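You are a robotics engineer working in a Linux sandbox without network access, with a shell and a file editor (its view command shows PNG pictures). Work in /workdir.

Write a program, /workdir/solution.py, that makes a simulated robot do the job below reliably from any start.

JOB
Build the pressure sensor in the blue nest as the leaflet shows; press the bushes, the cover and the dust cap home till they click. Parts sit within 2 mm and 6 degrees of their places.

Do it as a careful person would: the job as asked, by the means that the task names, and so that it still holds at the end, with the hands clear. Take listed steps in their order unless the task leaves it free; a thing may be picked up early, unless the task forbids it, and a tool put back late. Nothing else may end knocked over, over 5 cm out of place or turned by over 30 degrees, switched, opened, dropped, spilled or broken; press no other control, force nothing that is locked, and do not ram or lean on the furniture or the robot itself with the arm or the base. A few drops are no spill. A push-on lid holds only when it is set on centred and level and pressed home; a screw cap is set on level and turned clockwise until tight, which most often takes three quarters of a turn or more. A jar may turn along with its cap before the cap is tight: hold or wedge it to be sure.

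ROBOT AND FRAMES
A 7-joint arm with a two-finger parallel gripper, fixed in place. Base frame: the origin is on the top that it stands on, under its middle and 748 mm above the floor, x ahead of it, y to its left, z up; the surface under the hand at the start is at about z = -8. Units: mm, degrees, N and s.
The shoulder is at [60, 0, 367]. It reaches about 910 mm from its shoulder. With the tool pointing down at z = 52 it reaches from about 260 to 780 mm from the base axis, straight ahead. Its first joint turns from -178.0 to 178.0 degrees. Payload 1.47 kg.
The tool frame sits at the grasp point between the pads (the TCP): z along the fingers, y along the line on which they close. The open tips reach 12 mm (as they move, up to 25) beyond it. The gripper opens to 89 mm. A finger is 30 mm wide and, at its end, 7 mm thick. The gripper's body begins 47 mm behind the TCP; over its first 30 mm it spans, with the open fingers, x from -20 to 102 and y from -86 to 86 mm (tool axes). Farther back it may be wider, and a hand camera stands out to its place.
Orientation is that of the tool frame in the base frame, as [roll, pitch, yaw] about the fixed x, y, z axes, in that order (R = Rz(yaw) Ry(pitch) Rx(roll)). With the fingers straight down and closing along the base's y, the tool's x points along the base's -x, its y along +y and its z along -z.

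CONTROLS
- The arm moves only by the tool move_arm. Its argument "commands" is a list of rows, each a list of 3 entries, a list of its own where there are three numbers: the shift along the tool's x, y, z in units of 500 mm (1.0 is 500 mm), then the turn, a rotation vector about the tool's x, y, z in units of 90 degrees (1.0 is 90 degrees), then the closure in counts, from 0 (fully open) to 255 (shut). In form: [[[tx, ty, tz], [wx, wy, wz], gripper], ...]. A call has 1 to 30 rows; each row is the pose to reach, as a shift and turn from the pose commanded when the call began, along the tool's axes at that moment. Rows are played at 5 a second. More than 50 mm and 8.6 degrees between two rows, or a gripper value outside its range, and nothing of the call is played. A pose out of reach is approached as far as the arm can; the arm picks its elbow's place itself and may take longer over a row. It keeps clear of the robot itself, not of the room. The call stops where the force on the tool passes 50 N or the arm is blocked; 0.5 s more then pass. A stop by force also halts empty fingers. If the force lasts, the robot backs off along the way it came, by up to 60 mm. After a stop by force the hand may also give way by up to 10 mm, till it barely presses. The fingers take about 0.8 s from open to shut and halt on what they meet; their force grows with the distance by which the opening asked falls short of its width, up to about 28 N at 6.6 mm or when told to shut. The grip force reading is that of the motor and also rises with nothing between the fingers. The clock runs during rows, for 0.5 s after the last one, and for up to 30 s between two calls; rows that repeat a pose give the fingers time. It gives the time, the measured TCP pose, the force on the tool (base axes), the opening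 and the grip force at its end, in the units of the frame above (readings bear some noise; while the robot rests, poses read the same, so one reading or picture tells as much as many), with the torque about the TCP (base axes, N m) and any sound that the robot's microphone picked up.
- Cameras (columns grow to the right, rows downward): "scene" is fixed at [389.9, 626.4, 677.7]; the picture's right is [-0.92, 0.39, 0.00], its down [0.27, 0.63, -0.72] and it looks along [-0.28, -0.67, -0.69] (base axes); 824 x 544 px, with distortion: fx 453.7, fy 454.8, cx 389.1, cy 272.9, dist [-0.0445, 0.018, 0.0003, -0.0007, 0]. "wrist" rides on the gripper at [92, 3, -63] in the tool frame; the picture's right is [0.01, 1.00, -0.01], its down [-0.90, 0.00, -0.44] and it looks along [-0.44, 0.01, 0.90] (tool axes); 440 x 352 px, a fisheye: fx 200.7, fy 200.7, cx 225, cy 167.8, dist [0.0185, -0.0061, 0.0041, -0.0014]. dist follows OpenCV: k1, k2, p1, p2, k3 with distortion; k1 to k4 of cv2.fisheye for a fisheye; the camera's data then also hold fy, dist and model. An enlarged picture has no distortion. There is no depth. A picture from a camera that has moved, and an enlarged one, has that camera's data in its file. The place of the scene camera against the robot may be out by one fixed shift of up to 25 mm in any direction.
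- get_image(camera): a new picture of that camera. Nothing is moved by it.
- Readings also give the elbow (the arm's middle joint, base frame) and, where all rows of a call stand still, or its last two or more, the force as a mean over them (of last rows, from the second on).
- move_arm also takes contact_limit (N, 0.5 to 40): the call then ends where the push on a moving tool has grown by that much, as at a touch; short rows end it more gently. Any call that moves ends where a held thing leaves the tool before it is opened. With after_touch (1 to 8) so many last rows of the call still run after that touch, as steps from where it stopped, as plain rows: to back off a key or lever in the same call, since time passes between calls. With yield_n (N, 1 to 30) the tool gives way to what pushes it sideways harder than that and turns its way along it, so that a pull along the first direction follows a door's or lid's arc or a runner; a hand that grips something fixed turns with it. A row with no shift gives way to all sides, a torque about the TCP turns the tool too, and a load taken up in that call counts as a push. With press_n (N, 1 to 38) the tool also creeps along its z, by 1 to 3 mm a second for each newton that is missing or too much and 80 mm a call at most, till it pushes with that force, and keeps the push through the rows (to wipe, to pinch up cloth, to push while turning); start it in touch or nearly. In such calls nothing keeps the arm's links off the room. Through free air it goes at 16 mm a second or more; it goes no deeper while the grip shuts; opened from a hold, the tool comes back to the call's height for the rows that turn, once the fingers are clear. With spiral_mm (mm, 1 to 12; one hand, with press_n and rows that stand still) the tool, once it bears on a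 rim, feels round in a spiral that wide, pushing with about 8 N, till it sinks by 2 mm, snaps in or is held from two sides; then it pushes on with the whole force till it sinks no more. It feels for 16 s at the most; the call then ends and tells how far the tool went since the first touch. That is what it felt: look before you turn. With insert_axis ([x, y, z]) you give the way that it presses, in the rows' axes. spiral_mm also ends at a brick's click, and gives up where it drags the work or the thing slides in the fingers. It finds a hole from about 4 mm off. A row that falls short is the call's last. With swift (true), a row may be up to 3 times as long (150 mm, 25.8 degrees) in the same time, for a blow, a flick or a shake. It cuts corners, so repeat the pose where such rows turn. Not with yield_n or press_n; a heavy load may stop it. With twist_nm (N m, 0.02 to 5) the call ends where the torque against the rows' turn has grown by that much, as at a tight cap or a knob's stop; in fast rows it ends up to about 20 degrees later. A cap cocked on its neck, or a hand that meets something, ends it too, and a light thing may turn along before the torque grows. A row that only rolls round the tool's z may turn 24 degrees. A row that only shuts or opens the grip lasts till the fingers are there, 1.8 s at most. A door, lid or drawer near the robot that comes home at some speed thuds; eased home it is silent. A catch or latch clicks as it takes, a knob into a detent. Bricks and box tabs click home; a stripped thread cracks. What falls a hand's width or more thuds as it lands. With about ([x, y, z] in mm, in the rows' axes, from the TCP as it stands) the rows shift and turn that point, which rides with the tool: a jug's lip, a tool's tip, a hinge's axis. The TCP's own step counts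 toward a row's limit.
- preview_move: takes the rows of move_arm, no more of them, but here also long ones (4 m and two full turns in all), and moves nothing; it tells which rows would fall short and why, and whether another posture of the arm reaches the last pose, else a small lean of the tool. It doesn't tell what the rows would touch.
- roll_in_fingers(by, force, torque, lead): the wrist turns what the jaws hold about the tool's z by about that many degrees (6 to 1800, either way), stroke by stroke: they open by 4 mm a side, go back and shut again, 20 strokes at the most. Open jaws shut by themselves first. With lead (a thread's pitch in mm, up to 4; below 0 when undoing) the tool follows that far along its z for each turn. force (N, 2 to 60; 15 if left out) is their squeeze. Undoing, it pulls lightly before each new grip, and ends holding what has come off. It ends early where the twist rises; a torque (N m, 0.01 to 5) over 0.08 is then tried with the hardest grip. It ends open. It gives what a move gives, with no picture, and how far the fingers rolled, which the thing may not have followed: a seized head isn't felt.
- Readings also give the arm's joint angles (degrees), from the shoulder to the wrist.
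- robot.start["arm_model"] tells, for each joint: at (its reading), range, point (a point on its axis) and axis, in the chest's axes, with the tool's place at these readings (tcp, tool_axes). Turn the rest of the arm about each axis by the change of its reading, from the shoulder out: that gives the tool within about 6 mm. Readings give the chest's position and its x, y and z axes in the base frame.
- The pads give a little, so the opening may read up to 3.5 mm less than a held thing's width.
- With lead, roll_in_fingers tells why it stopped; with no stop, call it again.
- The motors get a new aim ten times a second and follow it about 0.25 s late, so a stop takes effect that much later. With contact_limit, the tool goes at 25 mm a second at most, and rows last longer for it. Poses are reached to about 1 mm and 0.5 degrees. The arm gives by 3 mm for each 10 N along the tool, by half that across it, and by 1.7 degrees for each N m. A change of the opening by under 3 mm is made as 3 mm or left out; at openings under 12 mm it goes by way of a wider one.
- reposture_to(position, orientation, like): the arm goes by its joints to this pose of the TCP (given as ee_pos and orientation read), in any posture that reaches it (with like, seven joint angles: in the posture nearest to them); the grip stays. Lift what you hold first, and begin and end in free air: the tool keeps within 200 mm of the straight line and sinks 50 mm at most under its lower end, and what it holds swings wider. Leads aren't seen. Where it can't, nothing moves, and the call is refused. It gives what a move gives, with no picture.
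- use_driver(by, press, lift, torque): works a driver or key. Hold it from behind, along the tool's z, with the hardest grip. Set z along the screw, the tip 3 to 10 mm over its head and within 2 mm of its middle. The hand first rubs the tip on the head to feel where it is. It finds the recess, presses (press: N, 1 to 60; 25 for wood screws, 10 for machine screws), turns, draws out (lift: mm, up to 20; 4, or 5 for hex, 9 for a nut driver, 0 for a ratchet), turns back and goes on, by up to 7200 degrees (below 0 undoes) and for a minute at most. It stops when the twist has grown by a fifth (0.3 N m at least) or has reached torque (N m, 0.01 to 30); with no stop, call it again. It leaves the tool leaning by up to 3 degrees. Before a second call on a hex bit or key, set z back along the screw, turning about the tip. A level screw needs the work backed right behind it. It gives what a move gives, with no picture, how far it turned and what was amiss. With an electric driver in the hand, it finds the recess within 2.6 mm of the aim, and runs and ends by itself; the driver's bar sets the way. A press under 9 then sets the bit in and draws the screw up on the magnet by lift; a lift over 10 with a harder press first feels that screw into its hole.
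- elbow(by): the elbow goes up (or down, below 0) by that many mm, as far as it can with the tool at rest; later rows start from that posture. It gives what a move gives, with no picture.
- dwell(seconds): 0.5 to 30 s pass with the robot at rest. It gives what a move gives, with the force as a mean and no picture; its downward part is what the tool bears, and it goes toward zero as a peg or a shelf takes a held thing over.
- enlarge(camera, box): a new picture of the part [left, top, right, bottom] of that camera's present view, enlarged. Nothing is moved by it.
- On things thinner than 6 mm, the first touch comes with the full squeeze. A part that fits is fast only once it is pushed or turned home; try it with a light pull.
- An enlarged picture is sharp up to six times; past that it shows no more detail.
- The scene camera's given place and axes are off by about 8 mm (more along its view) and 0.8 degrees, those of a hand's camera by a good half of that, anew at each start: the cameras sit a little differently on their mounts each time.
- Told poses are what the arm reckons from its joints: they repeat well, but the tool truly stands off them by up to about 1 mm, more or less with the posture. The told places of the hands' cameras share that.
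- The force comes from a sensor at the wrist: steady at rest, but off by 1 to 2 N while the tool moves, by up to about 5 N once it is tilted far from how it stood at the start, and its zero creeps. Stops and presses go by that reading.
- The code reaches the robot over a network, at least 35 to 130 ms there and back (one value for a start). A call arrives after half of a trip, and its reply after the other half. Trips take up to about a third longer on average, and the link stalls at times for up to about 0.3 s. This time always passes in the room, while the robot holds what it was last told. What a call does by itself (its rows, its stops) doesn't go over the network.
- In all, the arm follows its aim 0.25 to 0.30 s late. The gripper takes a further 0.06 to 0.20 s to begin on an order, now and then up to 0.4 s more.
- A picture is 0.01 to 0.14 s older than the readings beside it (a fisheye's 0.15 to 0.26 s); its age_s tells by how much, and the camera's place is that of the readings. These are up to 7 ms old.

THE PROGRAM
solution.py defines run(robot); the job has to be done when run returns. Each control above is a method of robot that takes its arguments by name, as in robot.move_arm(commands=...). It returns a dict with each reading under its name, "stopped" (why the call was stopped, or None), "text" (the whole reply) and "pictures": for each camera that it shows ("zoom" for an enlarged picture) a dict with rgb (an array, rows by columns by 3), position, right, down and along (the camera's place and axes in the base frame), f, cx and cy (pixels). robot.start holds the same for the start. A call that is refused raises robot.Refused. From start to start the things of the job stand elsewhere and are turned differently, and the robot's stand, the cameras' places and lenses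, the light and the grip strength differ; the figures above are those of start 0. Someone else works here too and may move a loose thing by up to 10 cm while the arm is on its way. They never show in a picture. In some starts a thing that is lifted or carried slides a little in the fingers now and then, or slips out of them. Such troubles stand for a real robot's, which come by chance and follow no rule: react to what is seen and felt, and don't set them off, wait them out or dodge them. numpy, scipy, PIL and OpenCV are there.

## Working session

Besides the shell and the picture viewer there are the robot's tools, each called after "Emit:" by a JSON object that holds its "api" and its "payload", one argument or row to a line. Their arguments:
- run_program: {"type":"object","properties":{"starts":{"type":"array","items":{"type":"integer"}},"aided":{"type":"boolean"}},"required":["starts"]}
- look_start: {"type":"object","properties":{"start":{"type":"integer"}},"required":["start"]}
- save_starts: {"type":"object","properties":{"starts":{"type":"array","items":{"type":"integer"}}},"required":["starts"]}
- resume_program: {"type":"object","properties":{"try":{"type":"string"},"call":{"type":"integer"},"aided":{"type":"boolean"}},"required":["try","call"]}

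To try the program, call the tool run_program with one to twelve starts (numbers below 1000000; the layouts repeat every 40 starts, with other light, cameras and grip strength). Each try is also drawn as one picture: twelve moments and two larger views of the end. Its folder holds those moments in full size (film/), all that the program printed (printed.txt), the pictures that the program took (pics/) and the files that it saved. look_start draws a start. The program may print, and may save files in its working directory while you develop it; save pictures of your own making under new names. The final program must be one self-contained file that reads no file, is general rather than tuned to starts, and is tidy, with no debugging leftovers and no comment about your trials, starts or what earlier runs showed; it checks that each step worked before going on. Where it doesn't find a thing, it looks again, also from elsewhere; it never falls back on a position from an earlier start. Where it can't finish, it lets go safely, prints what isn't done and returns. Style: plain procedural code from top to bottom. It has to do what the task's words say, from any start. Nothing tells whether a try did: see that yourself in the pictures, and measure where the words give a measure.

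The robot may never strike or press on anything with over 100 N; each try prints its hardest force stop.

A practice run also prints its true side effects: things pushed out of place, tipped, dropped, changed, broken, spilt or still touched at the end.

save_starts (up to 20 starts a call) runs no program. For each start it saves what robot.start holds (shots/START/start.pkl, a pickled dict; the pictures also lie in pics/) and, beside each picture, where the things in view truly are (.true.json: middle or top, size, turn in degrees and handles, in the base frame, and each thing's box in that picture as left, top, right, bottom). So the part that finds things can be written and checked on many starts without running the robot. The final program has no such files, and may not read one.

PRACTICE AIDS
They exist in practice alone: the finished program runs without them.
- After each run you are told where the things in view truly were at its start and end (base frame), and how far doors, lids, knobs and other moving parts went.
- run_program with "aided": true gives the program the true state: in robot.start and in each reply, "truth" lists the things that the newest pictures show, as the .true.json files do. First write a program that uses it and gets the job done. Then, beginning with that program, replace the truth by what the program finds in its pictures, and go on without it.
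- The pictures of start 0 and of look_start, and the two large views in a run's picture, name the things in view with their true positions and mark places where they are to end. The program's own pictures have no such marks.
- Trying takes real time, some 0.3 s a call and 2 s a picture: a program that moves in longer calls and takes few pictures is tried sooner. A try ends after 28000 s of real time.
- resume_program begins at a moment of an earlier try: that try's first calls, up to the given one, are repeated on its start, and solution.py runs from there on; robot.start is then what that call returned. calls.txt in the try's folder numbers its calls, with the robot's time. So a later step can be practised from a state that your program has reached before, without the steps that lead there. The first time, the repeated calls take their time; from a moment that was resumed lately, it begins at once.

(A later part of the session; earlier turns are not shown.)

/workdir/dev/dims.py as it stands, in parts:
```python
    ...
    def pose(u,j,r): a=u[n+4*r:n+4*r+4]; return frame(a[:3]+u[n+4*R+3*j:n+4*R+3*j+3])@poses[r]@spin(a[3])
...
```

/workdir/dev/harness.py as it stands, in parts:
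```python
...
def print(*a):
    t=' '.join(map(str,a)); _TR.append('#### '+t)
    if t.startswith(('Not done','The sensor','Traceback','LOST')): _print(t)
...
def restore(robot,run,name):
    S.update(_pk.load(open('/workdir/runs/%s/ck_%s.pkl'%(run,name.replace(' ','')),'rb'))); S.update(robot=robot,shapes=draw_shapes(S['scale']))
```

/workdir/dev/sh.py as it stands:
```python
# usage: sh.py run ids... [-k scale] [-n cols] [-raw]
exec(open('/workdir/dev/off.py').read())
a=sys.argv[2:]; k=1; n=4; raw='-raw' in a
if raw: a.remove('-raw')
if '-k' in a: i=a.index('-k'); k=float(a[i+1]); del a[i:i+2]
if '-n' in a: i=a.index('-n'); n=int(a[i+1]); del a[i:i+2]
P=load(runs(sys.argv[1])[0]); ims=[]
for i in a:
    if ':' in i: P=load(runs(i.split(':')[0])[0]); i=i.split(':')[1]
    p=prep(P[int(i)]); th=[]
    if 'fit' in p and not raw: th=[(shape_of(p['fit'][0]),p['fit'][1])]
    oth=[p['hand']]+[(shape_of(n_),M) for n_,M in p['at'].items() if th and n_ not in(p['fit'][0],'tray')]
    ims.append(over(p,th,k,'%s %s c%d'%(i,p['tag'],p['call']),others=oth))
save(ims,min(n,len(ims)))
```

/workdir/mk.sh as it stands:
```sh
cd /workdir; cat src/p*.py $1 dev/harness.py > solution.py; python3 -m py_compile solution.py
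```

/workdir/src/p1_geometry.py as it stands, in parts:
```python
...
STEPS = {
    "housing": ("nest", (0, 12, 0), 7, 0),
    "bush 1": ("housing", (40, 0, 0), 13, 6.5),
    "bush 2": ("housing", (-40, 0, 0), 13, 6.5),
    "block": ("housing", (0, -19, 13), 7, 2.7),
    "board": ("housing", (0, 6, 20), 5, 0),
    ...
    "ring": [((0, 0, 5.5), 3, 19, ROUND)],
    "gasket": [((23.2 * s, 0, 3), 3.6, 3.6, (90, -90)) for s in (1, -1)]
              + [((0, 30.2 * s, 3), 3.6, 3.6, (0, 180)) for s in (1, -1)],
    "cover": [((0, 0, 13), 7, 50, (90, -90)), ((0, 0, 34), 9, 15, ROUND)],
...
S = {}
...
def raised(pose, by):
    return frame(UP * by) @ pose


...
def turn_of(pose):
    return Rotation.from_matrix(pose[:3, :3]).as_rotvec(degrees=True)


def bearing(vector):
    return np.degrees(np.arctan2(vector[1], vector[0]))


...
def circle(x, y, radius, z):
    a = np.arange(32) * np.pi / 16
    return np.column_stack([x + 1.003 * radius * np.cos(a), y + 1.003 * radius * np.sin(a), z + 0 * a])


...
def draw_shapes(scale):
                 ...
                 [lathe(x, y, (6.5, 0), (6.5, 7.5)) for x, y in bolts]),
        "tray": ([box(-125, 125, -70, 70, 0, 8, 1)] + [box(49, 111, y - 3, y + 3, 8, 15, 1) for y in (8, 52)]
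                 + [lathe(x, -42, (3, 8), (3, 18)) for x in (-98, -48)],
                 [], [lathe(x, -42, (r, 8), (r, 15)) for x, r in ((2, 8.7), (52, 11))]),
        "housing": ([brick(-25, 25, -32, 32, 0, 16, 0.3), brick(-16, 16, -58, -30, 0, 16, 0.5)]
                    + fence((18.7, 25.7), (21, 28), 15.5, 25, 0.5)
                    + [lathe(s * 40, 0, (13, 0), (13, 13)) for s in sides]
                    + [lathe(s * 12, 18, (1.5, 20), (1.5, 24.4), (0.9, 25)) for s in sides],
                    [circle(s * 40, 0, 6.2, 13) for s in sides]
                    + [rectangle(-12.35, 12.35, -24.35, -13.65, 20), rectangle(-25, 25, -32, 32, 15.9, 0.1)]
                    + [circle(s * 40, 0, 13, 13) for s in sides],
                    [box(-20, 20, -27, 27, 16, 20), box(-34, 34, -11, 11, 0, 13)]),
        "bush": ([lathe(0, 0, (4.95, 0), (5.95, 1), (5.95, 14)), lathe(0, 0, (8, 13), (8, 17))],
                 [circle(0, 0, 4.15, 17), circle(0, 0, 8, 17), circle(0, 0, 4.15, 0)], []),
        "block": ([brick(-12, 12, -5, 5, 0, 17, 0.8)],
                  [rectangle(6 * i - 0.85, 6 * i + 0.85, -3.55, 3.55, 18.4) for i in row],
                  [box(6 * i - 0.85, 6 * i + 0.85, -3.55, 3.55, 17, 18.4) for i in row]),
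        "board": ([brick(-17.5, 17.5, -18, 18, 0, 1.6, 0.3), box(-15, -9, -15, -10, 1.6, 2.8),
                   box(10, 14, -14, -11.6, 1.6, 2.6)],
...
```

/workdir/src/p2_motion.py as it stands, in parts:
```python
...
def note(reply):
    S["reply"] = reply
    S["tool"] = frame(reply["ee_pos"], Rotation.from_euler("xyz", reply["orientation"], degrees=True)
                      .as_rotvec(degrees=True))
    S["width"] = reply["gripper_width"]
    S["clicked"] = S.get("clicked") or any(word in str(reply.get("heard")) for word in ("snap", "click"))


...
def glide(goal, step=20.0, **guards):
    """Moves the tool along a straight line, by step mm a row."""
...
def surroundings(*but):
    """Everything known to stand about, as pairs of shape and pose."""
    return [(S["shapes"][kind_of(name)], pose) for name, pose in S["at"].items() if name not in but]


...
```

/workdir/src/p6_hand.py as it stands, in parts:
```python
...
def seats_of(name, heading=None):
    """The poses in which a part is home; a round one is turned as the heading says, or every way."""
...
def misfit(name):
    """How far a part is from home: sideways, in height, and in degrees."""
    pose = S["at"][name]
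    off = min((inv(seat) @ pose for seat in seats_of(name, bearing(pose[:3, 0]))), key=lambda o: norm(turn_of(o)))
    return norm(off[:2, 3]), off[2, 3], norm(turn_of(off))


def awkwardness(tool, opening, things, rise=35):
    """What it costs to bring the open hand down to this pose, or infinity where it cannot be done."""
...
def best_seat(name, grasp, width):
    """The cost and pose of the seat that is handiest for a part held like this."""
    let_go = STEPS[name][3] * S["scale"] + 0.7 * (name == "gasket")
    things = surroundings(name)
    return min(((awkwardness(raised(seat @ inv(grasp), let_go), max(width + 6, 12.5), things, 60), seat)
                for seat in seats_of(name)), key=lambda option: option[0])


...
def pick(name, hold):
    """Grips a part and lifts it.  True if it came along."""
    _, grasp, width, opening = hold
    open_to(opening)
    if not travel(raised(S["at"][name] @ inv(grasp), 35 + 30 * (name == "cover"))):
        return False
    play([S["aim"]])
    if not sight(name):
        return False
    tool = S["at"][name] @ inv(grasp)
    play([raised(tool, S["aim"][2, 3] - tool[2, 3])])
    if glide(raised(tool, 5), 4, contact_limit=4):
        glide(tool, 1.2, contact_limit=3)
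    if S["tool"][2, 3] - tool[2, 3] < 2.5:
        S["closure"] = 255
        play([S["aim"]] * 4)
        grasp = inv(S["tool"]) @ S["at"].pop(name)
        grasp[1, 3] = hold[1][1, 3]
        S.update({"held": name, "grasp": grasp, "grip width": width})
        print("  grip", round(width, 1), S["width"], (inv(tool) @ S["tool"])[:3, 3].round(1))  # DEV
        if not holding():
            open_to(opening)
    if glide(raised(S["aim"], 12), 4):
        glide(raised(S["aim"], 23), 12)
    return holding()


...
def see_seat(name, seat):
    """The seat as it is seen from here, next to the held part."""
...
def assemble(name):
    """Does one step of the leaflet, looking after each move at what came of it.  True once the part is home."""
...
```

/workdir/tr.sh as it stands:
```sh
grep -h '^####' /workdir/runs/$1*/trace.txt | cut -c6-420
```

```bash
cd /workdir && cat dev/off.py && ls runs && ls runs/018_start49 | head -40 && sh tr.sh 018_start49 | head -120
```

```text
import glob,pickle,sys,time
exec(''.join(open(f).read() for f in sorted(glob.glob('/workdir/src/p*.py'))))
np.set_printoptions(suppress=True,precision=2,linewidth=200)
def load(run):
    d=pickle.load(open(run+'/log.pkl','rb')); S.clear(); S.update(d['S']); S['shapes']=draw_shapes(S.get('scale',1.0))
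    for i,p in enumerate(d['pics']): p['id']=i
    return d['pics']
def prep(p):
    p['hand']=(hand_shape(p['width']),p['tool']); p['smooth']=cv2.GaussianBlur((p["rgb"].astype(np.float32)/255)**1.4,(0,0),0.8); return p
def over(p,things,k=1,text='',gam=.8,others=None):
    im=cv2.resize((255*(p['rgb']/255)**gam).astype(np.uint8),None,fx=k,fy=k,interpolation=cv2.INTER_CUBIC if k>=1 else cv2.INTER_AREA)
    for n,(f,M) in enumerate(things):
        _,u,_=outline(p,f,M,[t for j,t in enumerate(things) if j!=n] if others is None else others,3/k)
        u=((u+.5)*k-.5).round().astype(int); im[u[:,1],u[:,0]]=(255,0,255)
    cv2.putText(im,text,(3,13),0,.42,(255,0,0),1); return im
def save(ims,n,name='s'):
    h=max(i.shape[0] for i in ims); w=max(i.shape[1] for i in ims)
    ims=[np.pad(i,((0,h-i.shape[0]),(0,w-i.shape[1]),(0,0))) for i in ims]
    while len(ims)%n: ims.append(ims[0]*0)
    cv2.imwrite(f'/workdir/view/{name}.png',np.vstack([np.hstack(ims[i:i+n]) for i in range(0,len(ims),n)])[...,::-1])
def runs(*pre): return sorted(sum([glob.glob('/workdir/runs/%s*'%p) for p in pre],[]),key=lambda r:(int(r.split('start')[-1])%40,r))
NM={'open housing':'housing','flanged bush':'bush','contact block':'block','circuit board':'board','gel ring':'ring','cover gasket':'gasket','stem cover':'cover','stem seal':'seal','dust cap':'cap'}
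def true_pose(t):
    M=frame(t['centre'][:2]+[t['foot_top_z'][0]],(0,0,t['yaw']))
    return M@frame((0,13*S['scale'],0)) if t['name']=='open housing' else M
002_start1
004_start8
005_start0
006_start0
007_start0
008_start0
009_start0
010_start0
011_start0
012_start20
012_start22
012_start3
013_start43
013_start60
013_start62
014_start40
014_start41
014_start42
014_start44
014_start45
014_start46
014_start47
014_start48
014_start49
014_start50
014_start51
014_start52
015_start40
015_start49
016_start40
017_start49
017_start50
018_start40
018_start49
calls.txt
ck_block.pkl
ck_board.pkl
ck_bush1.pkl
ck_bush2.pkl
ck_gasket.pkl
ck_housing.pkl
ck_ring.pkl
film
film.png
log.pkl
pics
printed.txt
solution.py
trace.txt
   REFUSED reposture_to it found no way there; nothing moved [313.  -7. 309.] [ -55.  -51.    1.  174.   59.   84. -125.]
CAL [ 0.32  0.47  0.4   0.12 -0.05 -0.08 -0.    0.03 -0.17  0.05 -0.  ] [-0.116  2.599 -8.567  0.275 -0.226 -0.028 -1.235 -1.011 -4.24  -0.069 -0.076] [0.89, 0.89, 0.89, 0.89, 0.87]
TOUCH -1.09
TRAY 0.83
FOUND [] 58.1
== STEP housing call 52
  see [23] 0.7 lean 0.0 err [-0.3 -0.1 -0. ] tilt 0
housing misfit [241.  -11.2  43.4] t 61.4
  see [24] 0.81 lean 0.0 err [-0.1 -0.1 -0.1] tilt 0
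  grip 38.8 38.9 [ 0.1 -0.1  0.1]
  held 25 [-0.08  0.07 -0.01  0.15  0.3   0.34] 0.83
  held 26 [-0.36  0.3  -0.03  0.08 -0.03 -0.02] 0.85
  seat 27 [-0.33  0.3   0.08] 0.02 0.88
  down (0, 0) [ 0.17  0.39 -0.08] [ 0.1 -0.1 -0.2] [-0.4, 0.2, 0.3]
  see [28] 0.85 lean 0.1 err [-0.9  0.2  0. ] tilt 0
housing misfit [ 0.2 -0.2  0.3] t 90.7
== STEP bush 1 call 79
  see [29] 0.92 lean 0.0 err [-0.4  1.  -0.3] tilt 0
bush 1 misfit [232.6 -10.8   0. ] t 93.6
  see [30] 0.87 lean 0.0 err [-0.3  0.7 -0.3] tilt 0
  grip 14.8 13.5 [ 0.2 -0.3  0.4]
  held 31 [ 0.37  0.39 -0.4   0.32  0.53 -0.11] 0.84
  held 32 [-0.16 -0.2  -0.24  0.05 -0.05 -0.24] 0.92
  seat 33 [-0.47 -0.18  0.06] 0.02 0.79
  down (0, 0) [-0.04 -0.02 -6.43] [ 0.2 -0.1 -0.3] [0.0, 0.0, 0.2]
  see [34] 0.97 lean 0.1 err [-0.5 -0.1  0. ] tilt 0
bush 1 misfit [0.4 2.5 0.1] t 123.2
  press 12 [ 0.43  0.44 -1.89] [-3.1, -0.1, 12.6] False
   ! 112 [353.9, -21.8, 43.3] None snap
  press 25 [ 0.07  0.44 -0.69] [-6.5, 0.4, 24.4] True
  see [35] 0.97 lean 0.2 err [-0.4 -0.2 -0.2] tilt 0
bush 1 misfit [0.2 1.3 0.2] t 140.0
  see [36] 0.97 lean 0.3 err [-0.3 -0.1 -0. ] tilt 0
bush 1 misfit [0.4 1.5 0.3] t 150.7
  see [37] 0.98 lean 0.1 err [-0.6 -0.1 -0.5] tilt 0
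  grip 14.8 20.5 [ 0.2 -0.2 -2. ]
LOST bush 1 20.5 [354. -21.   4.]
  see [38] 0.96 lean 0.2 err [-0.5 -0.3 -0.1] tilt 0
bush 1 misfit [0.2 1.3 0.2] t 173.0
  see [39] 0.96 lean 0.2 err [-0.2 -0.1 -0.2] tilt 0
bush 1 misfit [0.4 1.3 0.2] t 185.0
  see [40] 0.97 lean 0.3 err [-0.2 -0.3 -0. ] tilt 0
bush 1 misfit [0.3 1.5 0.3] t 195.6
  see [41] 0.97 lean 0.2 err [-0.3  0.  -0.3] tilt 0
  grip 14.8 20.5 [-0.1  0.2 -1.9]
LOST bush 1 20.5 [354. -21.   4.]
  see [42] 0.98 lean 0.1 err [-0.2 -0.2 -0.2] tilt 0
bush 1 misfit [0.3 1.3 0.1] t 217.9
  see [43] 0.97 lean 0.2 err [-0.4 -0.2 -0.2] tilt 0
bush 1 misfit [0.3 1.3 0.2] t 230.1
== STEP bush 2 call 179
  see [44] 0.94 lean 0.0 err [-0.6  0.5 -0.3] tilt 0
bush 2 misfit [141.  -10.8   0. ] t 232.3
  see [45] 0.88 lean 0.0 err [-0.6  0.3 -0.4] tilt 0
  grip 14.8 14.9 [-0.1 -0.3 -0.1]
  held 46 [ 0.05  0.06 -0.05  0.02  0.47  0.07] 0.82
  held 47 [ 0.55  0.32 -0.42  0.01  0.03  0.03] 0.83
  seat 48 [-0.34 -0.02 -0.07] 0.25 0.82
  down (0, 0) [ 0.04 -0.6  -6.18] [-0.1  0.1 -0.1] [0.2, 0.2, 0.2]
  see [49] 0.99 lean 0.2 err [-0.6  0.1  0. ] tilt 0
bush 2 misfit [0.4 2.5 0.2] t 263.5
  press 12 [ 0.42  0.19 -1.89] [-1.5, -0.6, 12.8] False
   ! 214 [298.8, 27.7, 43.3] None snap
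  press 25 [ 0.28  0.22 -0.69] [-5.5, -0.4, 27.6] True
  see [50] 0.99 lean 0.2 err [-0.4  0.2 -0.1] tilt 0
bush 2 misfit [0.5 1.3 0.2] t 279.9
  see [51] 0.99 lean 0.2 err [-0.6  0.1 -0.3] tilt 0
bush 2 misfit [0.4 1.2 0.2] t 290.4
== STEP block call 227
  see [52] 0.96 lean 0.0 err [-0.5 -0.7  0.2] tilt 0
block misfit [122.1 -23.   17. ] t 294.1
  see [53] 0.92 lean 0.0 err [-0.6 -0.6  0.2] tilt 0
  grip 22.2 21.9 [ 0.2 -0.2  0.4]
  held 54 [0.71 0.3  0.18 0.05 0.5  0.23] 0.82
  held 55 [-0.24 -0.18 -0.17  0.08  0.07 -0.01] 0.8
  seat 56 [ 0.17 -0.07  0.19] -0.29 0.8
  down (0, 0) [-0.39 -0.17 -2.25] [-0.2  0.1  0. ] [0.0, 0.1, 0.2]
  see [57] 0.97 lean 0.2 err [-0.6 -0.6  0.4] tilt 0
block misfit [1.  0.3 0.4] t 322.9
== STEP board call 254
  see [58] 0.95 lean 0.0 err [-0.9 -0.3  0.2] tilt 0
board misfit [106.4 -29.7 116.8] t 325.3
  see [59] 0.88 lean 0.0 err [-0.7  0.1  0.2] tilt 0
  grip 11.1 11.1 [-0.  -0.5  0.2]
  held 60 [-0.55  0.25  0.44 -0.05 -0.02 -0.04] 0.81
  held 61 [ 0.13  0.13 -0.21 -0.2  -0.01 -0.08] 0.8
  seat 62 [-1.16  0.58  0.09] -0.28 0.68
  down (0, 0) [-0.09 -0.59  0.43] [0.1 0.2 0.1] [-0.2, 0.2, 0.2]
  see [63] 0.89 lean 0.2 err [-0.9  0.3 -1. ] tilt 0
board misfit [ 0.6 -0.9  0.6] t 357.0
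== STEP ring call 281
  see [64] 0.99 lean 0.0 err [-0.7  0.3  0.2] tilt 0
ring misfit [329.8 -17.1   0. ] t 360.0
  see [65] 1.0 lean 0.0 err [-0.5  0.2  0.1] tilt 0
  grip 17.6 17.6 [0.5 0.  0.2]
  held 66 [0.16 0.05 0.28 0.14 0.21 0.04] 0.73
  held 67 [ 0.13  0.31 -0.21  0.01 -0.11  0.06] 0.83
  seat 68 [ 0.85  0.88 -0.1 ] 0.27 0.71
  down (0, 0) [-0.19 -0.44 -2.33] [-0.1 -0.1 -0. ] [-0.2, 0.3, 0.2]
  see [69] 0.98 lean 0.2 err [-0.5 -0.6  0.5] tilt 0
ring misfit [0.3 0.2 0.2] t 390.0
== STEP gasket call 308
  see [70] 0.98 lean 0.0 err [-1.1 -0.1  0.3] tilt 0
gasket misfit [390.2 -12.    0.7] t 393.6
  see [71] 0.98 lean 0.0 err [-0.6 -0.4 -0. ] tilt 0
  grip 3.3 3.2 [ 0.   0.1 -0.7]
  held 72 [-0.52  0.55 -0.14 -0.14  0.24 -0.13] 0.91
  see [73] 0.98 lean 0.0 err [-1.   0.3 -0.4] tilt 0
gasket misfit [394.3 -25.7  39.2] t 426.5
  see [74] 0.97 lean 0.0 err [-0.7 -0.1 -0.6] tilt 0
  grip 3.3 3.2 [-0.3  0.4 -1.1]
  held 75 [-0.04  0.23  0.05 -0.02  0.08  0.03] 0.88
  see [76] 0.98 lean 0.0 err [-0.8  0.9 -0.6] tilt 0
gasket misfit [394.3 -25.9  39.3] t 452.1
  see [77] 0.97 lean 0.0 err [-0.8  0.7 -0.8] tilt 0
  grip 3.3 3.2 [ 0.1  0.2 -1.3]
  held 78 [ 0.04  0.11 -0.06  0.12  0.14 -0.12] 0.9
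  see [79] 0.99 lean 0.0 err [-1.1  0.1 -0.5] tilt 0
gasket misfit [393.9 -25.8  39.1] t 477.9
  see [80] 0.98 lean 0.0 err [-0.7 -0.4 -0.7] tilt 0
```

View /workdir/start0/pics/000_scene.png

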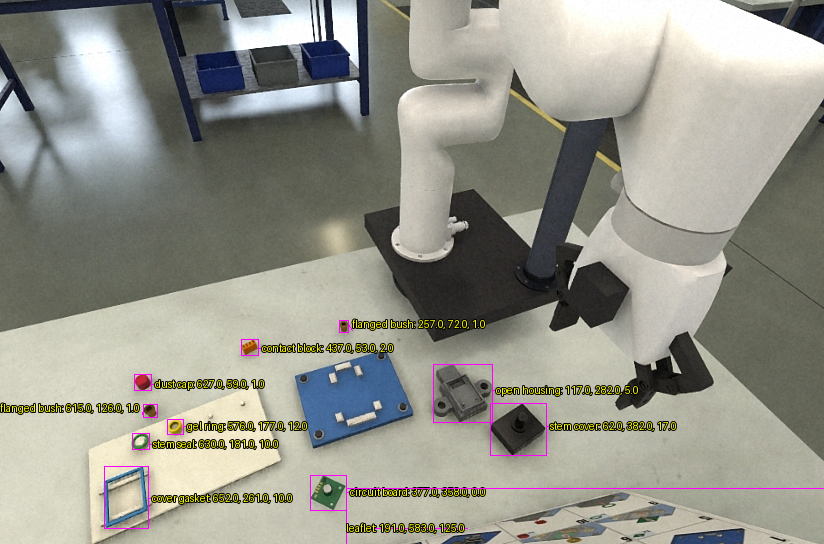

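```bash
cd /workdir && ls -la view pics | head -60; python3 dev/sh.py 018_start49 69 68 63 57 -k 1 -n 2
```

```text
pics:
total 8
drwxr-xr-x  2 agent agent 4096 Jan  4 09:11 .
drwxr-xr-x 10 agent agent 4096 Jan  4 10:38 ..

view:
total 27232
drwxr-xr-x  2 agent agent    4096 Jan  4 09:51 .
drwxr-xr-x 10 agent agent    4096 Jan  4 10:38 ..
-rw-r--r--  1 agent agent 2251601 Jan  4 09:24 leaf.png
-rw-r--r--  1 agent agent 4821621 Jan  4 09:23 m0.png
-rw-r--r--  1 agent agent 4631987 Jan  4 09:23 m1.png
-rw-r--r--  1 agent agent 4841016 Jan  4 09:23 m2.png
-rw-r--r--  1 agent agent 4862234 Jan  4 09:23 m3.png
-rw-r--r--  1 agent agent 1392404 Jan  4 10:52 s.png
-rw-r--r--  1 agent agent 3269907 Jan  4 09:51 s1.png
-rw-r--r--  1 agent agent 1792402 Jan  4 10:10 s2.png
```

View /workdir/view/s.png

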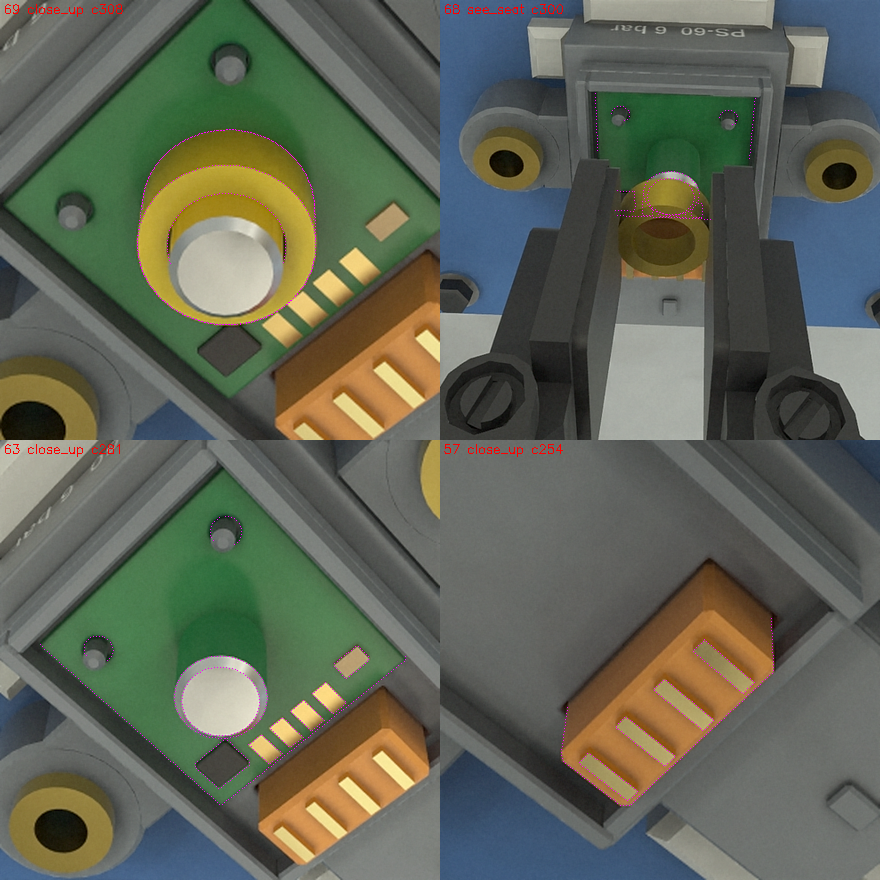

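View /workdir/view/leaf.png

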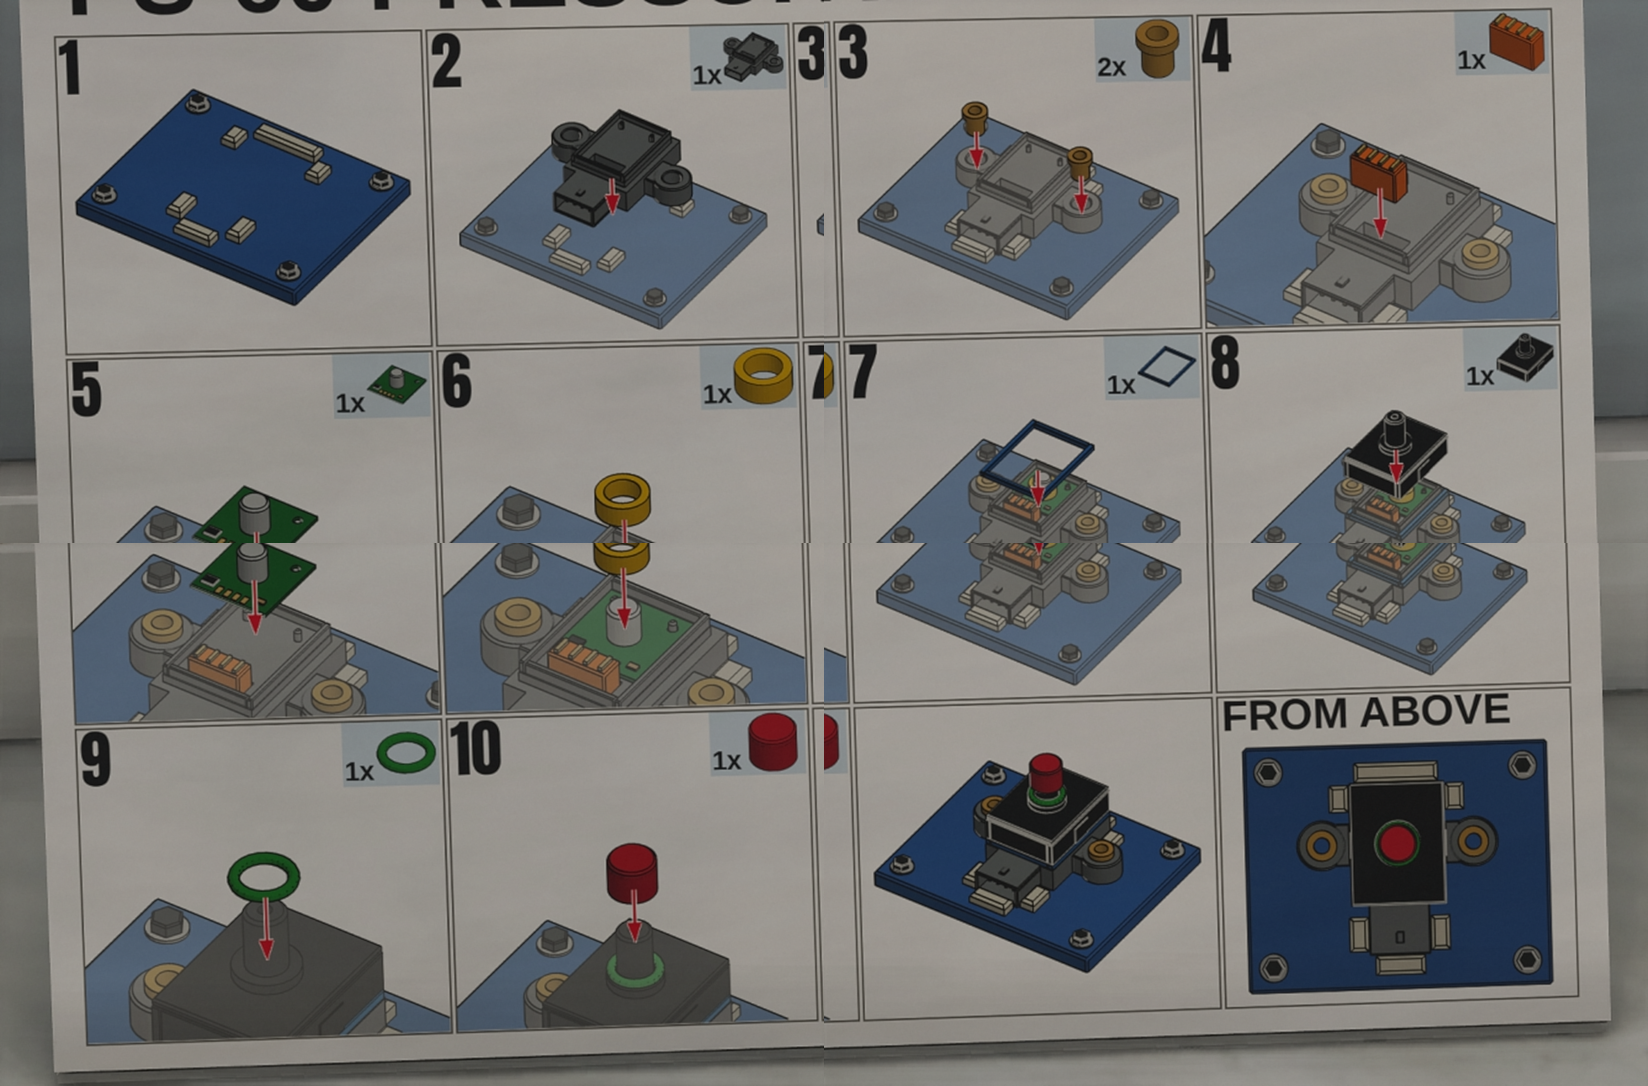

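```bash
cd /workdir && python3 - <<'E'
import re
def sub(f,a,b):
    s=open(f).read(); assert s.count(a)==1,(f,a,s.count(a)); open(f,'w').write(s.replace(a,b))
g='src/p1_geometry.py'; h='src/p6_hand.py'
sub(g,'(40, 0, 0), 13, 6.5)','(40, 0, 1), 13, 5.5)')
sub(g,'(-40, 0, 0), 13, 6.5)','(-40, 0, 1), 13, 5.5)')
sub(g,'''[((23.2 * s, 0, 3), 3.6, 3.6, (90, -90)) for s in (1, -1)]
              + [((0, 30.2 * s, 3), 3.6, 3.6, (0, 180)) for s in (1, -1)],''','''[((0, 30.2 * s, 3), 3, 3.6, (0, 180)) for s in (1, -1)]
              + [((23.2 * s, 7 * t, 3), 3, 3.6, (90, -90)) for s in (1, -1) for t in (1, -1)],''')
sub(g,'''                    [circle(s * 40, 0, 6.2, 13) for s in sides]
''','''                    [circle(s * 40, 0, 6.2, 13.2) for s in sides]
''')
sub(g,'''+ [circle(s * 40, 0, 13, 13) for s in sides],''','''+ [circle(s * 40, 0, 12, 14) for s in sides],''')
sub(h,'''    pose = S["at"][name]
    off = min((inv(seat) @ pose for seat in seats_of(name, bearing(pose[:3, 0]))), key=lambda o: norm(turn_of(o)))
''','''    pose = S["at"][name]
    seat = min(seats_of(name, bearing(pose[:3, 0])), key=lambda seat: norm(turn_of(inv(seat) @ pose)))
    if norm((seat - pose)[:2, 3]) < 8:
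        seat = see_seat(name, seat)
    off = inv(seat) @ pose
''')
sub(h,'''    let_go = STEPS[name][3] * S["scale"] + 0.7 * (name == "gasket")
    things = surroundings(name)
''','''    let_go = STEPS[name][3] * S["scale"] + 0.7 * (name == "gasket")
    things = surroundings(name, "ring")
''')
sub(h,'''    if glide(raised(tool, 5), 4, contact_limit=4):
        glide(tool, 1.2, contact_limit=3)
    if S["tool"]''','''    if glide(raised(tool, 5), 4, contact_limit=4):
        glide(tool, 1.2, contact_limit=3)
    print("  at grip", S["reply"]["ft_force"], (S["tool"] - tool)[2, 3].round(2))  # DEV
    if S["tool"]''')
E
cat > dev/res.py <<'E'
def run(robot):
    restore(robot, RES[0], RES[1]); note(robot.start)
    names=list(STEPS)
    for name in names[names.index(RES[1]):names.index(RES[2])+1]:
        if not assemble(name): print('Not done',name); return
    print('The sensor: ok')
E
cat > rs.sh <<'E'
# rs.sh RUN from to [extra]
cd /workdir; (echo "RES=('$1','$2','$3')"; cat dev/res.py $4) > /tmp/res.py; sh mk.sh /tmp/res.py; grep "== STEP $2" runs/$1/trace.txt
E
sh rs.sh 018_start49 gasket cap; sed -n 305,310p runs/018_start49/calls.txt
```

```text
#### == STEP gasket call 308
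305 387.4 s move_arm
306 389.2 s reposture_to
307 390.0 s move_arm
308 390.1 s enlarge
309 392.8 s reposture_to
310 393.6 s move_arm
```

Emit:
{"api": "resume_program", "payload": {
  "try": "018_start49",
  "call": 308,
  "aided": true
}}

```text
start 49: the program ran to its end; ended at 445 s after 54 calls; force stops 0; side effects: none; picture: runs/019_start49/film.png
truly, at the start (base frame, mm): open housing middle [232.0, 213.0, 3.0], turned 2.0 degrees; contact block middle [349.0, 108.0, 0.0], turned 121.0 degrees; circuit board middle [432.0, 40.0, -2.0], turned 75.0 degrees; gel ring middle [534.0, -252.0, 9.0], turned -33.0 degrees; cover gasket middle [633.0, -239.0, 7.0], turned -41.0 degrees; stem seal middle [573.0, -277.0, 7.0], turned -46.0 degrees; stem cover middle [38.0, 287.0, 13.0], turned -142.0 degrees; flanged bush middle [404.0, -67.0, 0.0], turned -146.0 degrees; flanged bush middle [301.0, -249.0, 0.0], turned 162.0 degrees; dust cap middle [610.0, -44.0, -1.0], turned 40.0 degrees; leaflet middle [605.0, 236.0, 124.0], turned -40.0 degrees; kitting board middle [554.0, -219.0, 0.0], turned -33.0 degrees
truly, at the end (base frame, mm): open housing middle [318.0, -6.0, 14.0], turned -42.0 degrees; contact block middle [315.0, -10.0, 23.0], turned 138.0 degrees; circuit board middle [330.0, 6.0, 28.0], turned -42.0 degrees; gel ring middle [330.0, 6.0, 26.0], turned 48.0 degrees; cover gasket middle [327.0, 3.0, 25.0], turned -42.0 degrees; stem seal middle [573.0, -277.0, 7.0], turned -46.0 degrees; stem cover middle [38.0, 287.0, 13.0], turned -142.0 degrees; flanged bush middle [299.0, 28.0, 12.0], turned -173.0 degrees; flanged bush middle [354.0, -22.0, 12.0], turned 156.0 degrees; dust cap middle [610.0, -44.0,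 -1.0], turned 40.0 degrees; kitting board middle [554.0, -219.0, 0.0], turned -33.0 degrees; leaflet middle [605.0, 236.0, 124.0], turned -40.0 degrees
Not done gasket
real 72 cpu 3
```

```bash
cd /workdir && sh tr.sh 019; python3 dev/sh.py 019 1 3 4 5 6 7 8 9 -k 1 -n 4
```

```text
== STEP gasket call 0
  see [0] 0.99 lean 0.0 err [-1.  -0.1  0.4] tilt 0
gasket misfit [390.3 -11.9   0.7] t 387.6
  see [1] 0.98 lean 0.0 err [-1.2  0.3  0.2] tilt 0
  at grip [-0.8, 0.8, 1.2] 0.45
  grip 3.3 3.2 [-0.4 -0.  -0.5]
  held 2 [ 0.2   0.16  0.03 -0.05 -0.04 -0.09] 0.84
  held 3 [ 0.6  -0.53 -0.24 -0.45  0.53 -0.38] 0.82
  seat 4 [-0.44 -0.12  0.08] -0.59 0.74
  down (0, 0) [ 0.17 -0.23 -8.31] [-0.1 -0.1 -0.1] [-0.3, -0.1, 0.7]
  see [5] 0.9 lean 4.0 err [-3.2  1.  -5.4] tilt 0
  seat 6 [-0.69  0.26  0.12] -0.32 0.72
gasket misfit [2.9 2.2 4.1] t 416.5
  seat 7 [-1.28  0.4   0.35] -0.23 0.74
  press 8 [ 0.38 -0.17 -6.63] [-1.9, 0.1, 7.4] False
  see [8] 0.91 lean 4.9 err [-2.8  1.1 -5.9] tilt 0
  seat 9 [-0.49  0.17  0.22] -0.34 0.71
gasket misfit [2.6 0.9 5.3] t 431.8
  seat 10 [-0.84  0.28  0.35] -0.23 0.72
  press 8 [ 0.19  0.54 -6.03] [-2.1, 0.2, 9.1] False
  see [11] 0.86 lean 4.8 err [-4.   1.  -5.7] tilt 0
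  seat 12 [-0.31  0.25  0.14] -0.42 0.72
gasket misfit [2.9 0.1 5.3] t 445.1
Not done gasket
```

View /workdir/view/s.png

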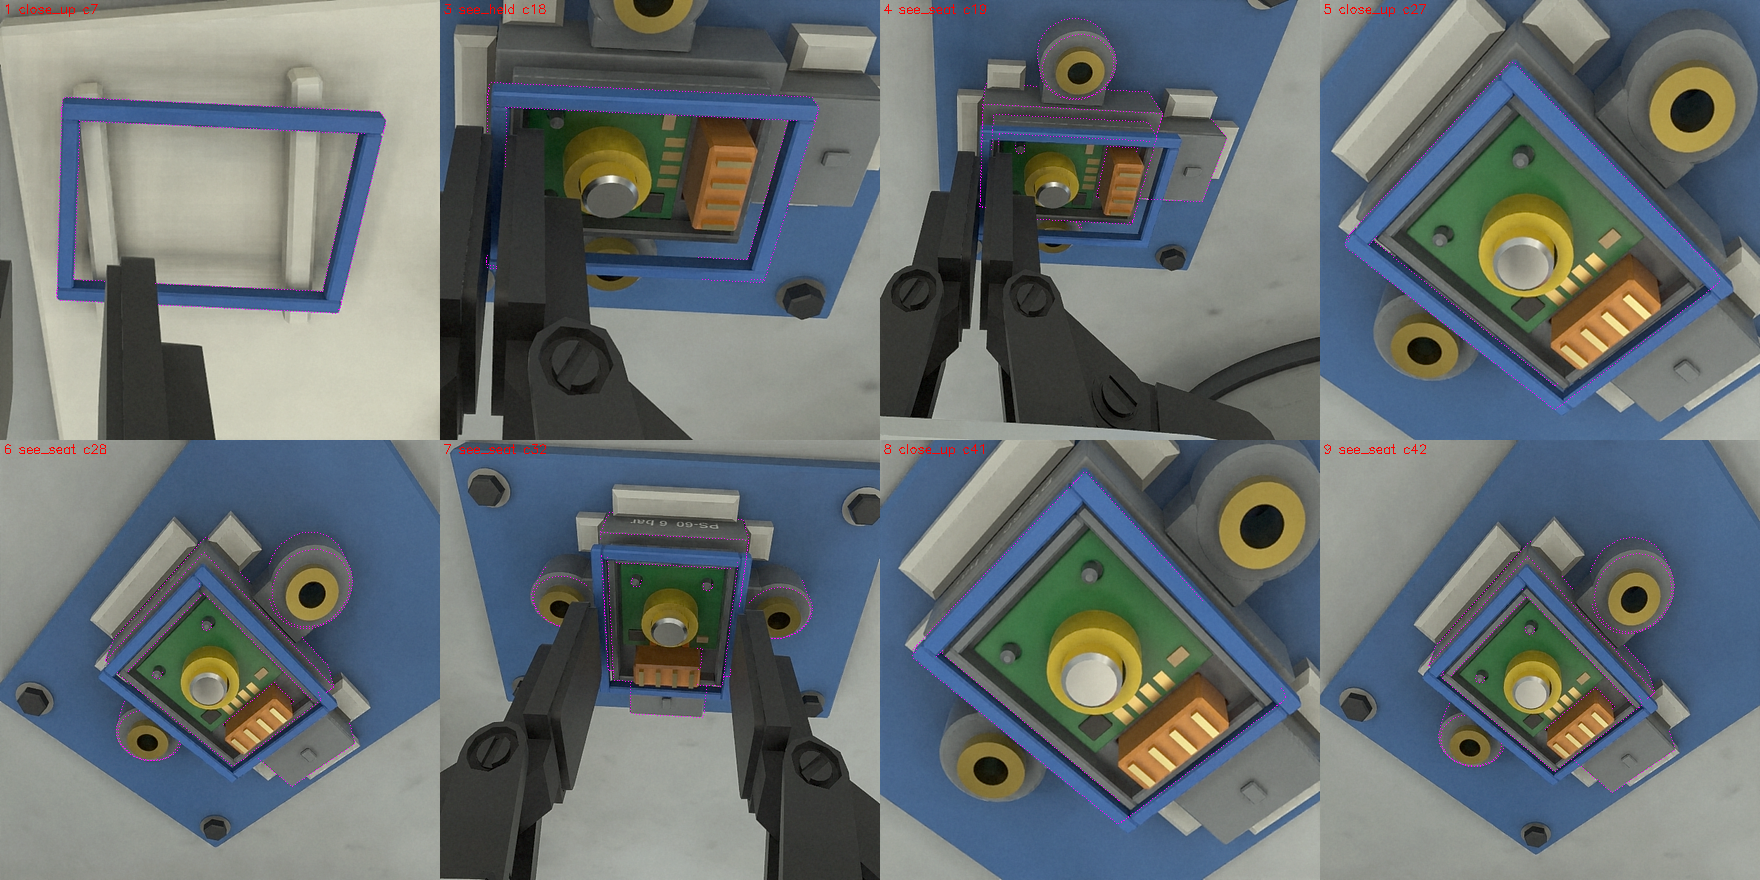

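```bash
cd /workdir && python3 dev/sh.py 019 1 2 3 11 -k 2 -n 2; grep -v '^####' runs/019*/trace.txt | cut -c1-220 | sed -n 5,40p
```

```text
6 391.8 mov [650.5, -217.6, 65.1] [179.9, 0.0, -40.9] F[0.1, 0.1, 0.1] w14.3 g0.0 j[-19, 52, -1, 85, 1, 43, 20]   
8 392.9 mov [650.5, -217.6, 65.1] [179.9, 0.0, -40.9] F[0.0, 0.2, 0.2] w14.3 g0.0 j[-19, 52, -1, 85, 1, 43, 20]   
9 395.3 mov [649.9, -217.7, 34.8] [179.9, 0.0, -40.9] F[-0.1, 0.0, 0.3] w14.3 g0.1 j[-19, 55, -1, 84, 2, 41, 20] {'contact_limit': 4}  
10 397.1 mov [650.0, -217.5, 30.3] [179.9, 0.0, -40.9] F[-0.8, 0.8, 1.2] w14.3 g0.1 j[-19, 56, -1, 84, 2, 40, 20] {'contact_limit': 3}  
11 398.9 mov [649.9, -217.4, 30.3] [179.9, 0.0, -40.9] F[-0.2, 0.3, 0.7] w3.2 g24.9 j[-19, 56, -1, 84, 2, 40, 20]   
12 400.6 mov [650.6, -217.7, 42.2] [179.9, 0.0, -40.9] F[-0.1, 0.0, 0.2] w3.2 g25.4 j[-19, 54, -1, 84, 2, 42, 20]   
13 401.8 mov [650.4, -217.6, 65.2] [179.9, 0.0, -40.9] F[0.0, 0.0, 0.0] w3.2 g25.1 j[-19, 52, -2, 85, 2, 43, 20]   
14 404.2 rep [343.7, 24.5, 79.0] [180.0, -0.1, -41.3] F[-0.1, 0.3, 0.1] w3.2 g25.0 j[6, 6, -1, 166, 0, 8, 46]   
16 405.4 mov [344.1, 24.3, 78.8] [179.9, -0.1, -41.9] F[0.1, 0.4, 0.1] w3.2 g25.2 j[6, 6, -1, 166, 0, 8, 47]   
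17 407.2 mov [344.1, 24.4, 54.6] [179.9, -0.1, -41.9] F[-0.2, 0.2, 0.2] w3.2 g25.1 j[6, 13, -1, 164, 0, 2, 47] {'contact_limit': 4}  
20 408.5 mov [343.7, 24.3, 52.5] [-179.7, 0.6, -42.6] F[-0.2, 0.2, 0.4] w3.2 g25.2 j[2, 14, 3, 164, 2, 2, 46]   
21 409.9 mov [343.8, 24.4, 50.4] [-179.7, 0.6, -42.6] F[-0.3, -0.1, 0.7] w3.2 g25.0 j[2, 14, 2, 164, 2, 2, 46] {'contact_limit': 3} stopped in row 4: the force on the tool changed by as much as was asked; the commanded p
22 411.3 mov [345.1, 24.9, 51.5] [-179.6, 0.6, -42.5] F[1.3, 1.9, 2.8] w12.4 g0.2 j[2, 14, 2, 164, 2, 2, 46]   
23 412.7 mov [344.1, 24.4, 60.4] [-179.7, 0.6, -42.6] F[-0.1, 0.2, 0.3] w12.7 g0.0 j[2, 11, 3, 165, 2, 4, 46]   
24 413.9 mov [344.5, 24.5, 85.3] [-179.7, 0.6, -42.6] F[-0.2, 0.2, 0.1] w12.7 g0.0 j[2, 4, 3, 166, 2, 10, 45]   
25 415.7 rep [304.4, 7.2, 122.3] [179.9, 14.8, 0.5] F[0.2, 0.1, 0.1] w12.7 g0.0 j[-1, -5, 2, 162, 0, 38, 1]   
26 416.5 mov [304.6, 7.3, 122.1] [179.8, 14.8, 0.5] F[0.2, 0.1, 0.2] w12.7 g0.1 j[-1, -5, 2, 162, 0, 38, 1]   
29 418.3 mov [304.5, 7.2, 122.0] [179.8, 14.8, 0.4] F[0.2, 0.3, 0.1] w40.8 g0.1 j[-1, -5, 2, 162, 0, 38, 1]   
30 420.1 rep [326.2, 3.1, 73.7] [-180.0, 0.1, 48.5] F[0.0, 0.4, 0.3] w40.8 g0.1 j[-2, 5, 2, 169, -3, 6, -46]   
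31 421.1 mov [325.9, 3.4, 56.6] [-180.0, 0.1, 48.4] F[-0.2, 0.0, 0.3] w40.8 g0.0 j[0, 11, 0, 168, -4, 1, -44]   
33 422.3 mov [325.4, 2.5, 55.7] [-180.0, 0.1, 47.9] F[-0.1, 0.3, 0.5] w40.8 g0.0 j[0, 11, 0, 168, -4, 1, -44]   
34 423.3 mov [325.7, 2.3, 52.8] [-180.0, 0.1, 47.9] F[-0.2, 0.4, 0.3] w40.8 g0.2 j[0, 12, 0, 168, -4, 0, -44] {'contact_limit': 4}  
35 424.3 mov [325.7, 2.3, 52.4] [-180.0, 0.1, 47.9] F[0.1, 0.1, 0.3] w40.8 g0.1 j[0, 12, 0, 168, -4, 0, -44] {'contact_limit': 3} stopped in row 2: the force on the tool changed by as much as was asked; the commanded pos
36 426.6 mov [325.6, 2.3, 51.2] [-180.0, 0.1, 47.9] F[-1.9, 0.1, 7.4] w41.3 g0.6 j[0, 13, 0, 168, -4, 0, -44] {'press_n': 8.0}  
37 428.0 mov [325.0, 2.1, 60.6] [-180.0, 0.1, 47.9] F[-0.2, 0.4, 0.0] w40.8 g0.1 j[-1, 10, 0, 168, -4, 2, -44]   
38 429.2 mov [325.4, 1.8, 89.0] [-180.0, 0.1, 47.9] F[0.0, 0.2, 0.3] w40.8 g0.0 j[-4, 0, 4, 170, -1, 10, -47]   
39 431.0 rep [301.3, 7.7, 124.7] [179.7, 14.8, 0.6] F[0.1, 0.2, 0.1] w40.8 g0.1 j[-4, -6, 6, 162, 1, 39, 0]   
40 431.8 mov [301.3, 7.7, 124.5] [179.8, 14.8, 0.8] F[0.0, 0.3, 0.2] w40.8 g0.0 j[-4, -6, 6, 162, 1, 39, 0]   
43 434.0 rep [326.3, 3.1, 74.1] [179.9, -0.1, 48.4] F[-0.1, 0.0, 0.4] w40.8 g0.1 j[-5, 5, 5, 169, -4, 6, -45]   
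44 435.0 mov [325.2, 3.5, 56.6] [180.0, -0.1, 48.2] F[-0.2, 0.3, 0.3] w40.8 g0.2 j[0, 11, 0, 168, -1, 1, -47]   
46 436.2 mov [326.2, 2.2, 55.6] [179.9, -0.2, 48.2] F[0.0, 0.2, 0.0] w40.8 g0.1 j[0, 11, 0, 168, -1, 0, -47]   
47 437.5 mov [326.1, 2.3, 51.1] [179.9, -0.1, 48.2] F[-0.3, 0.6, 1.0] w40.8 g0.0 j[0, 13, 0, 168, -1, -1, -47] {'contact_limit': 4} stopped in row 3: the force on the tool changed by as much as was asked; the commanded p
48 439.8 mov [326.2, 2.1, 50.6] [180.0, -0.1, 48.2] F[-2.1, 0.2, 9.1] w41.6 g2.0 j[0, 13, 0, 168, -1, -1, -47] {'press_n': 8.0}  
49 441.2 mov [325.3, 2.1, 59.9] [179.9, -0.1, 48.2] F[0.0, 0.1, 0.1] w40.8 g0.1 j[0, 10, 1, 168, -1, 2, -47]   
50 442.4 mov [325.7, 2.4, 89.5] [179.9, -0.2, 48.2] F[-0.2, 0.5, 0.1] w40.8 g0.1 j[-1, 0, 2, 170, 0, 10, -48]   
51 444.2 rep [302.3, 8.0, 123.4] [-179.8, 14.7, 0.8] F[-0.3, 0.3, 0.1] w40.8 g0.0 j[-2, -6, 4, 162, 1, 38, 0]   
```

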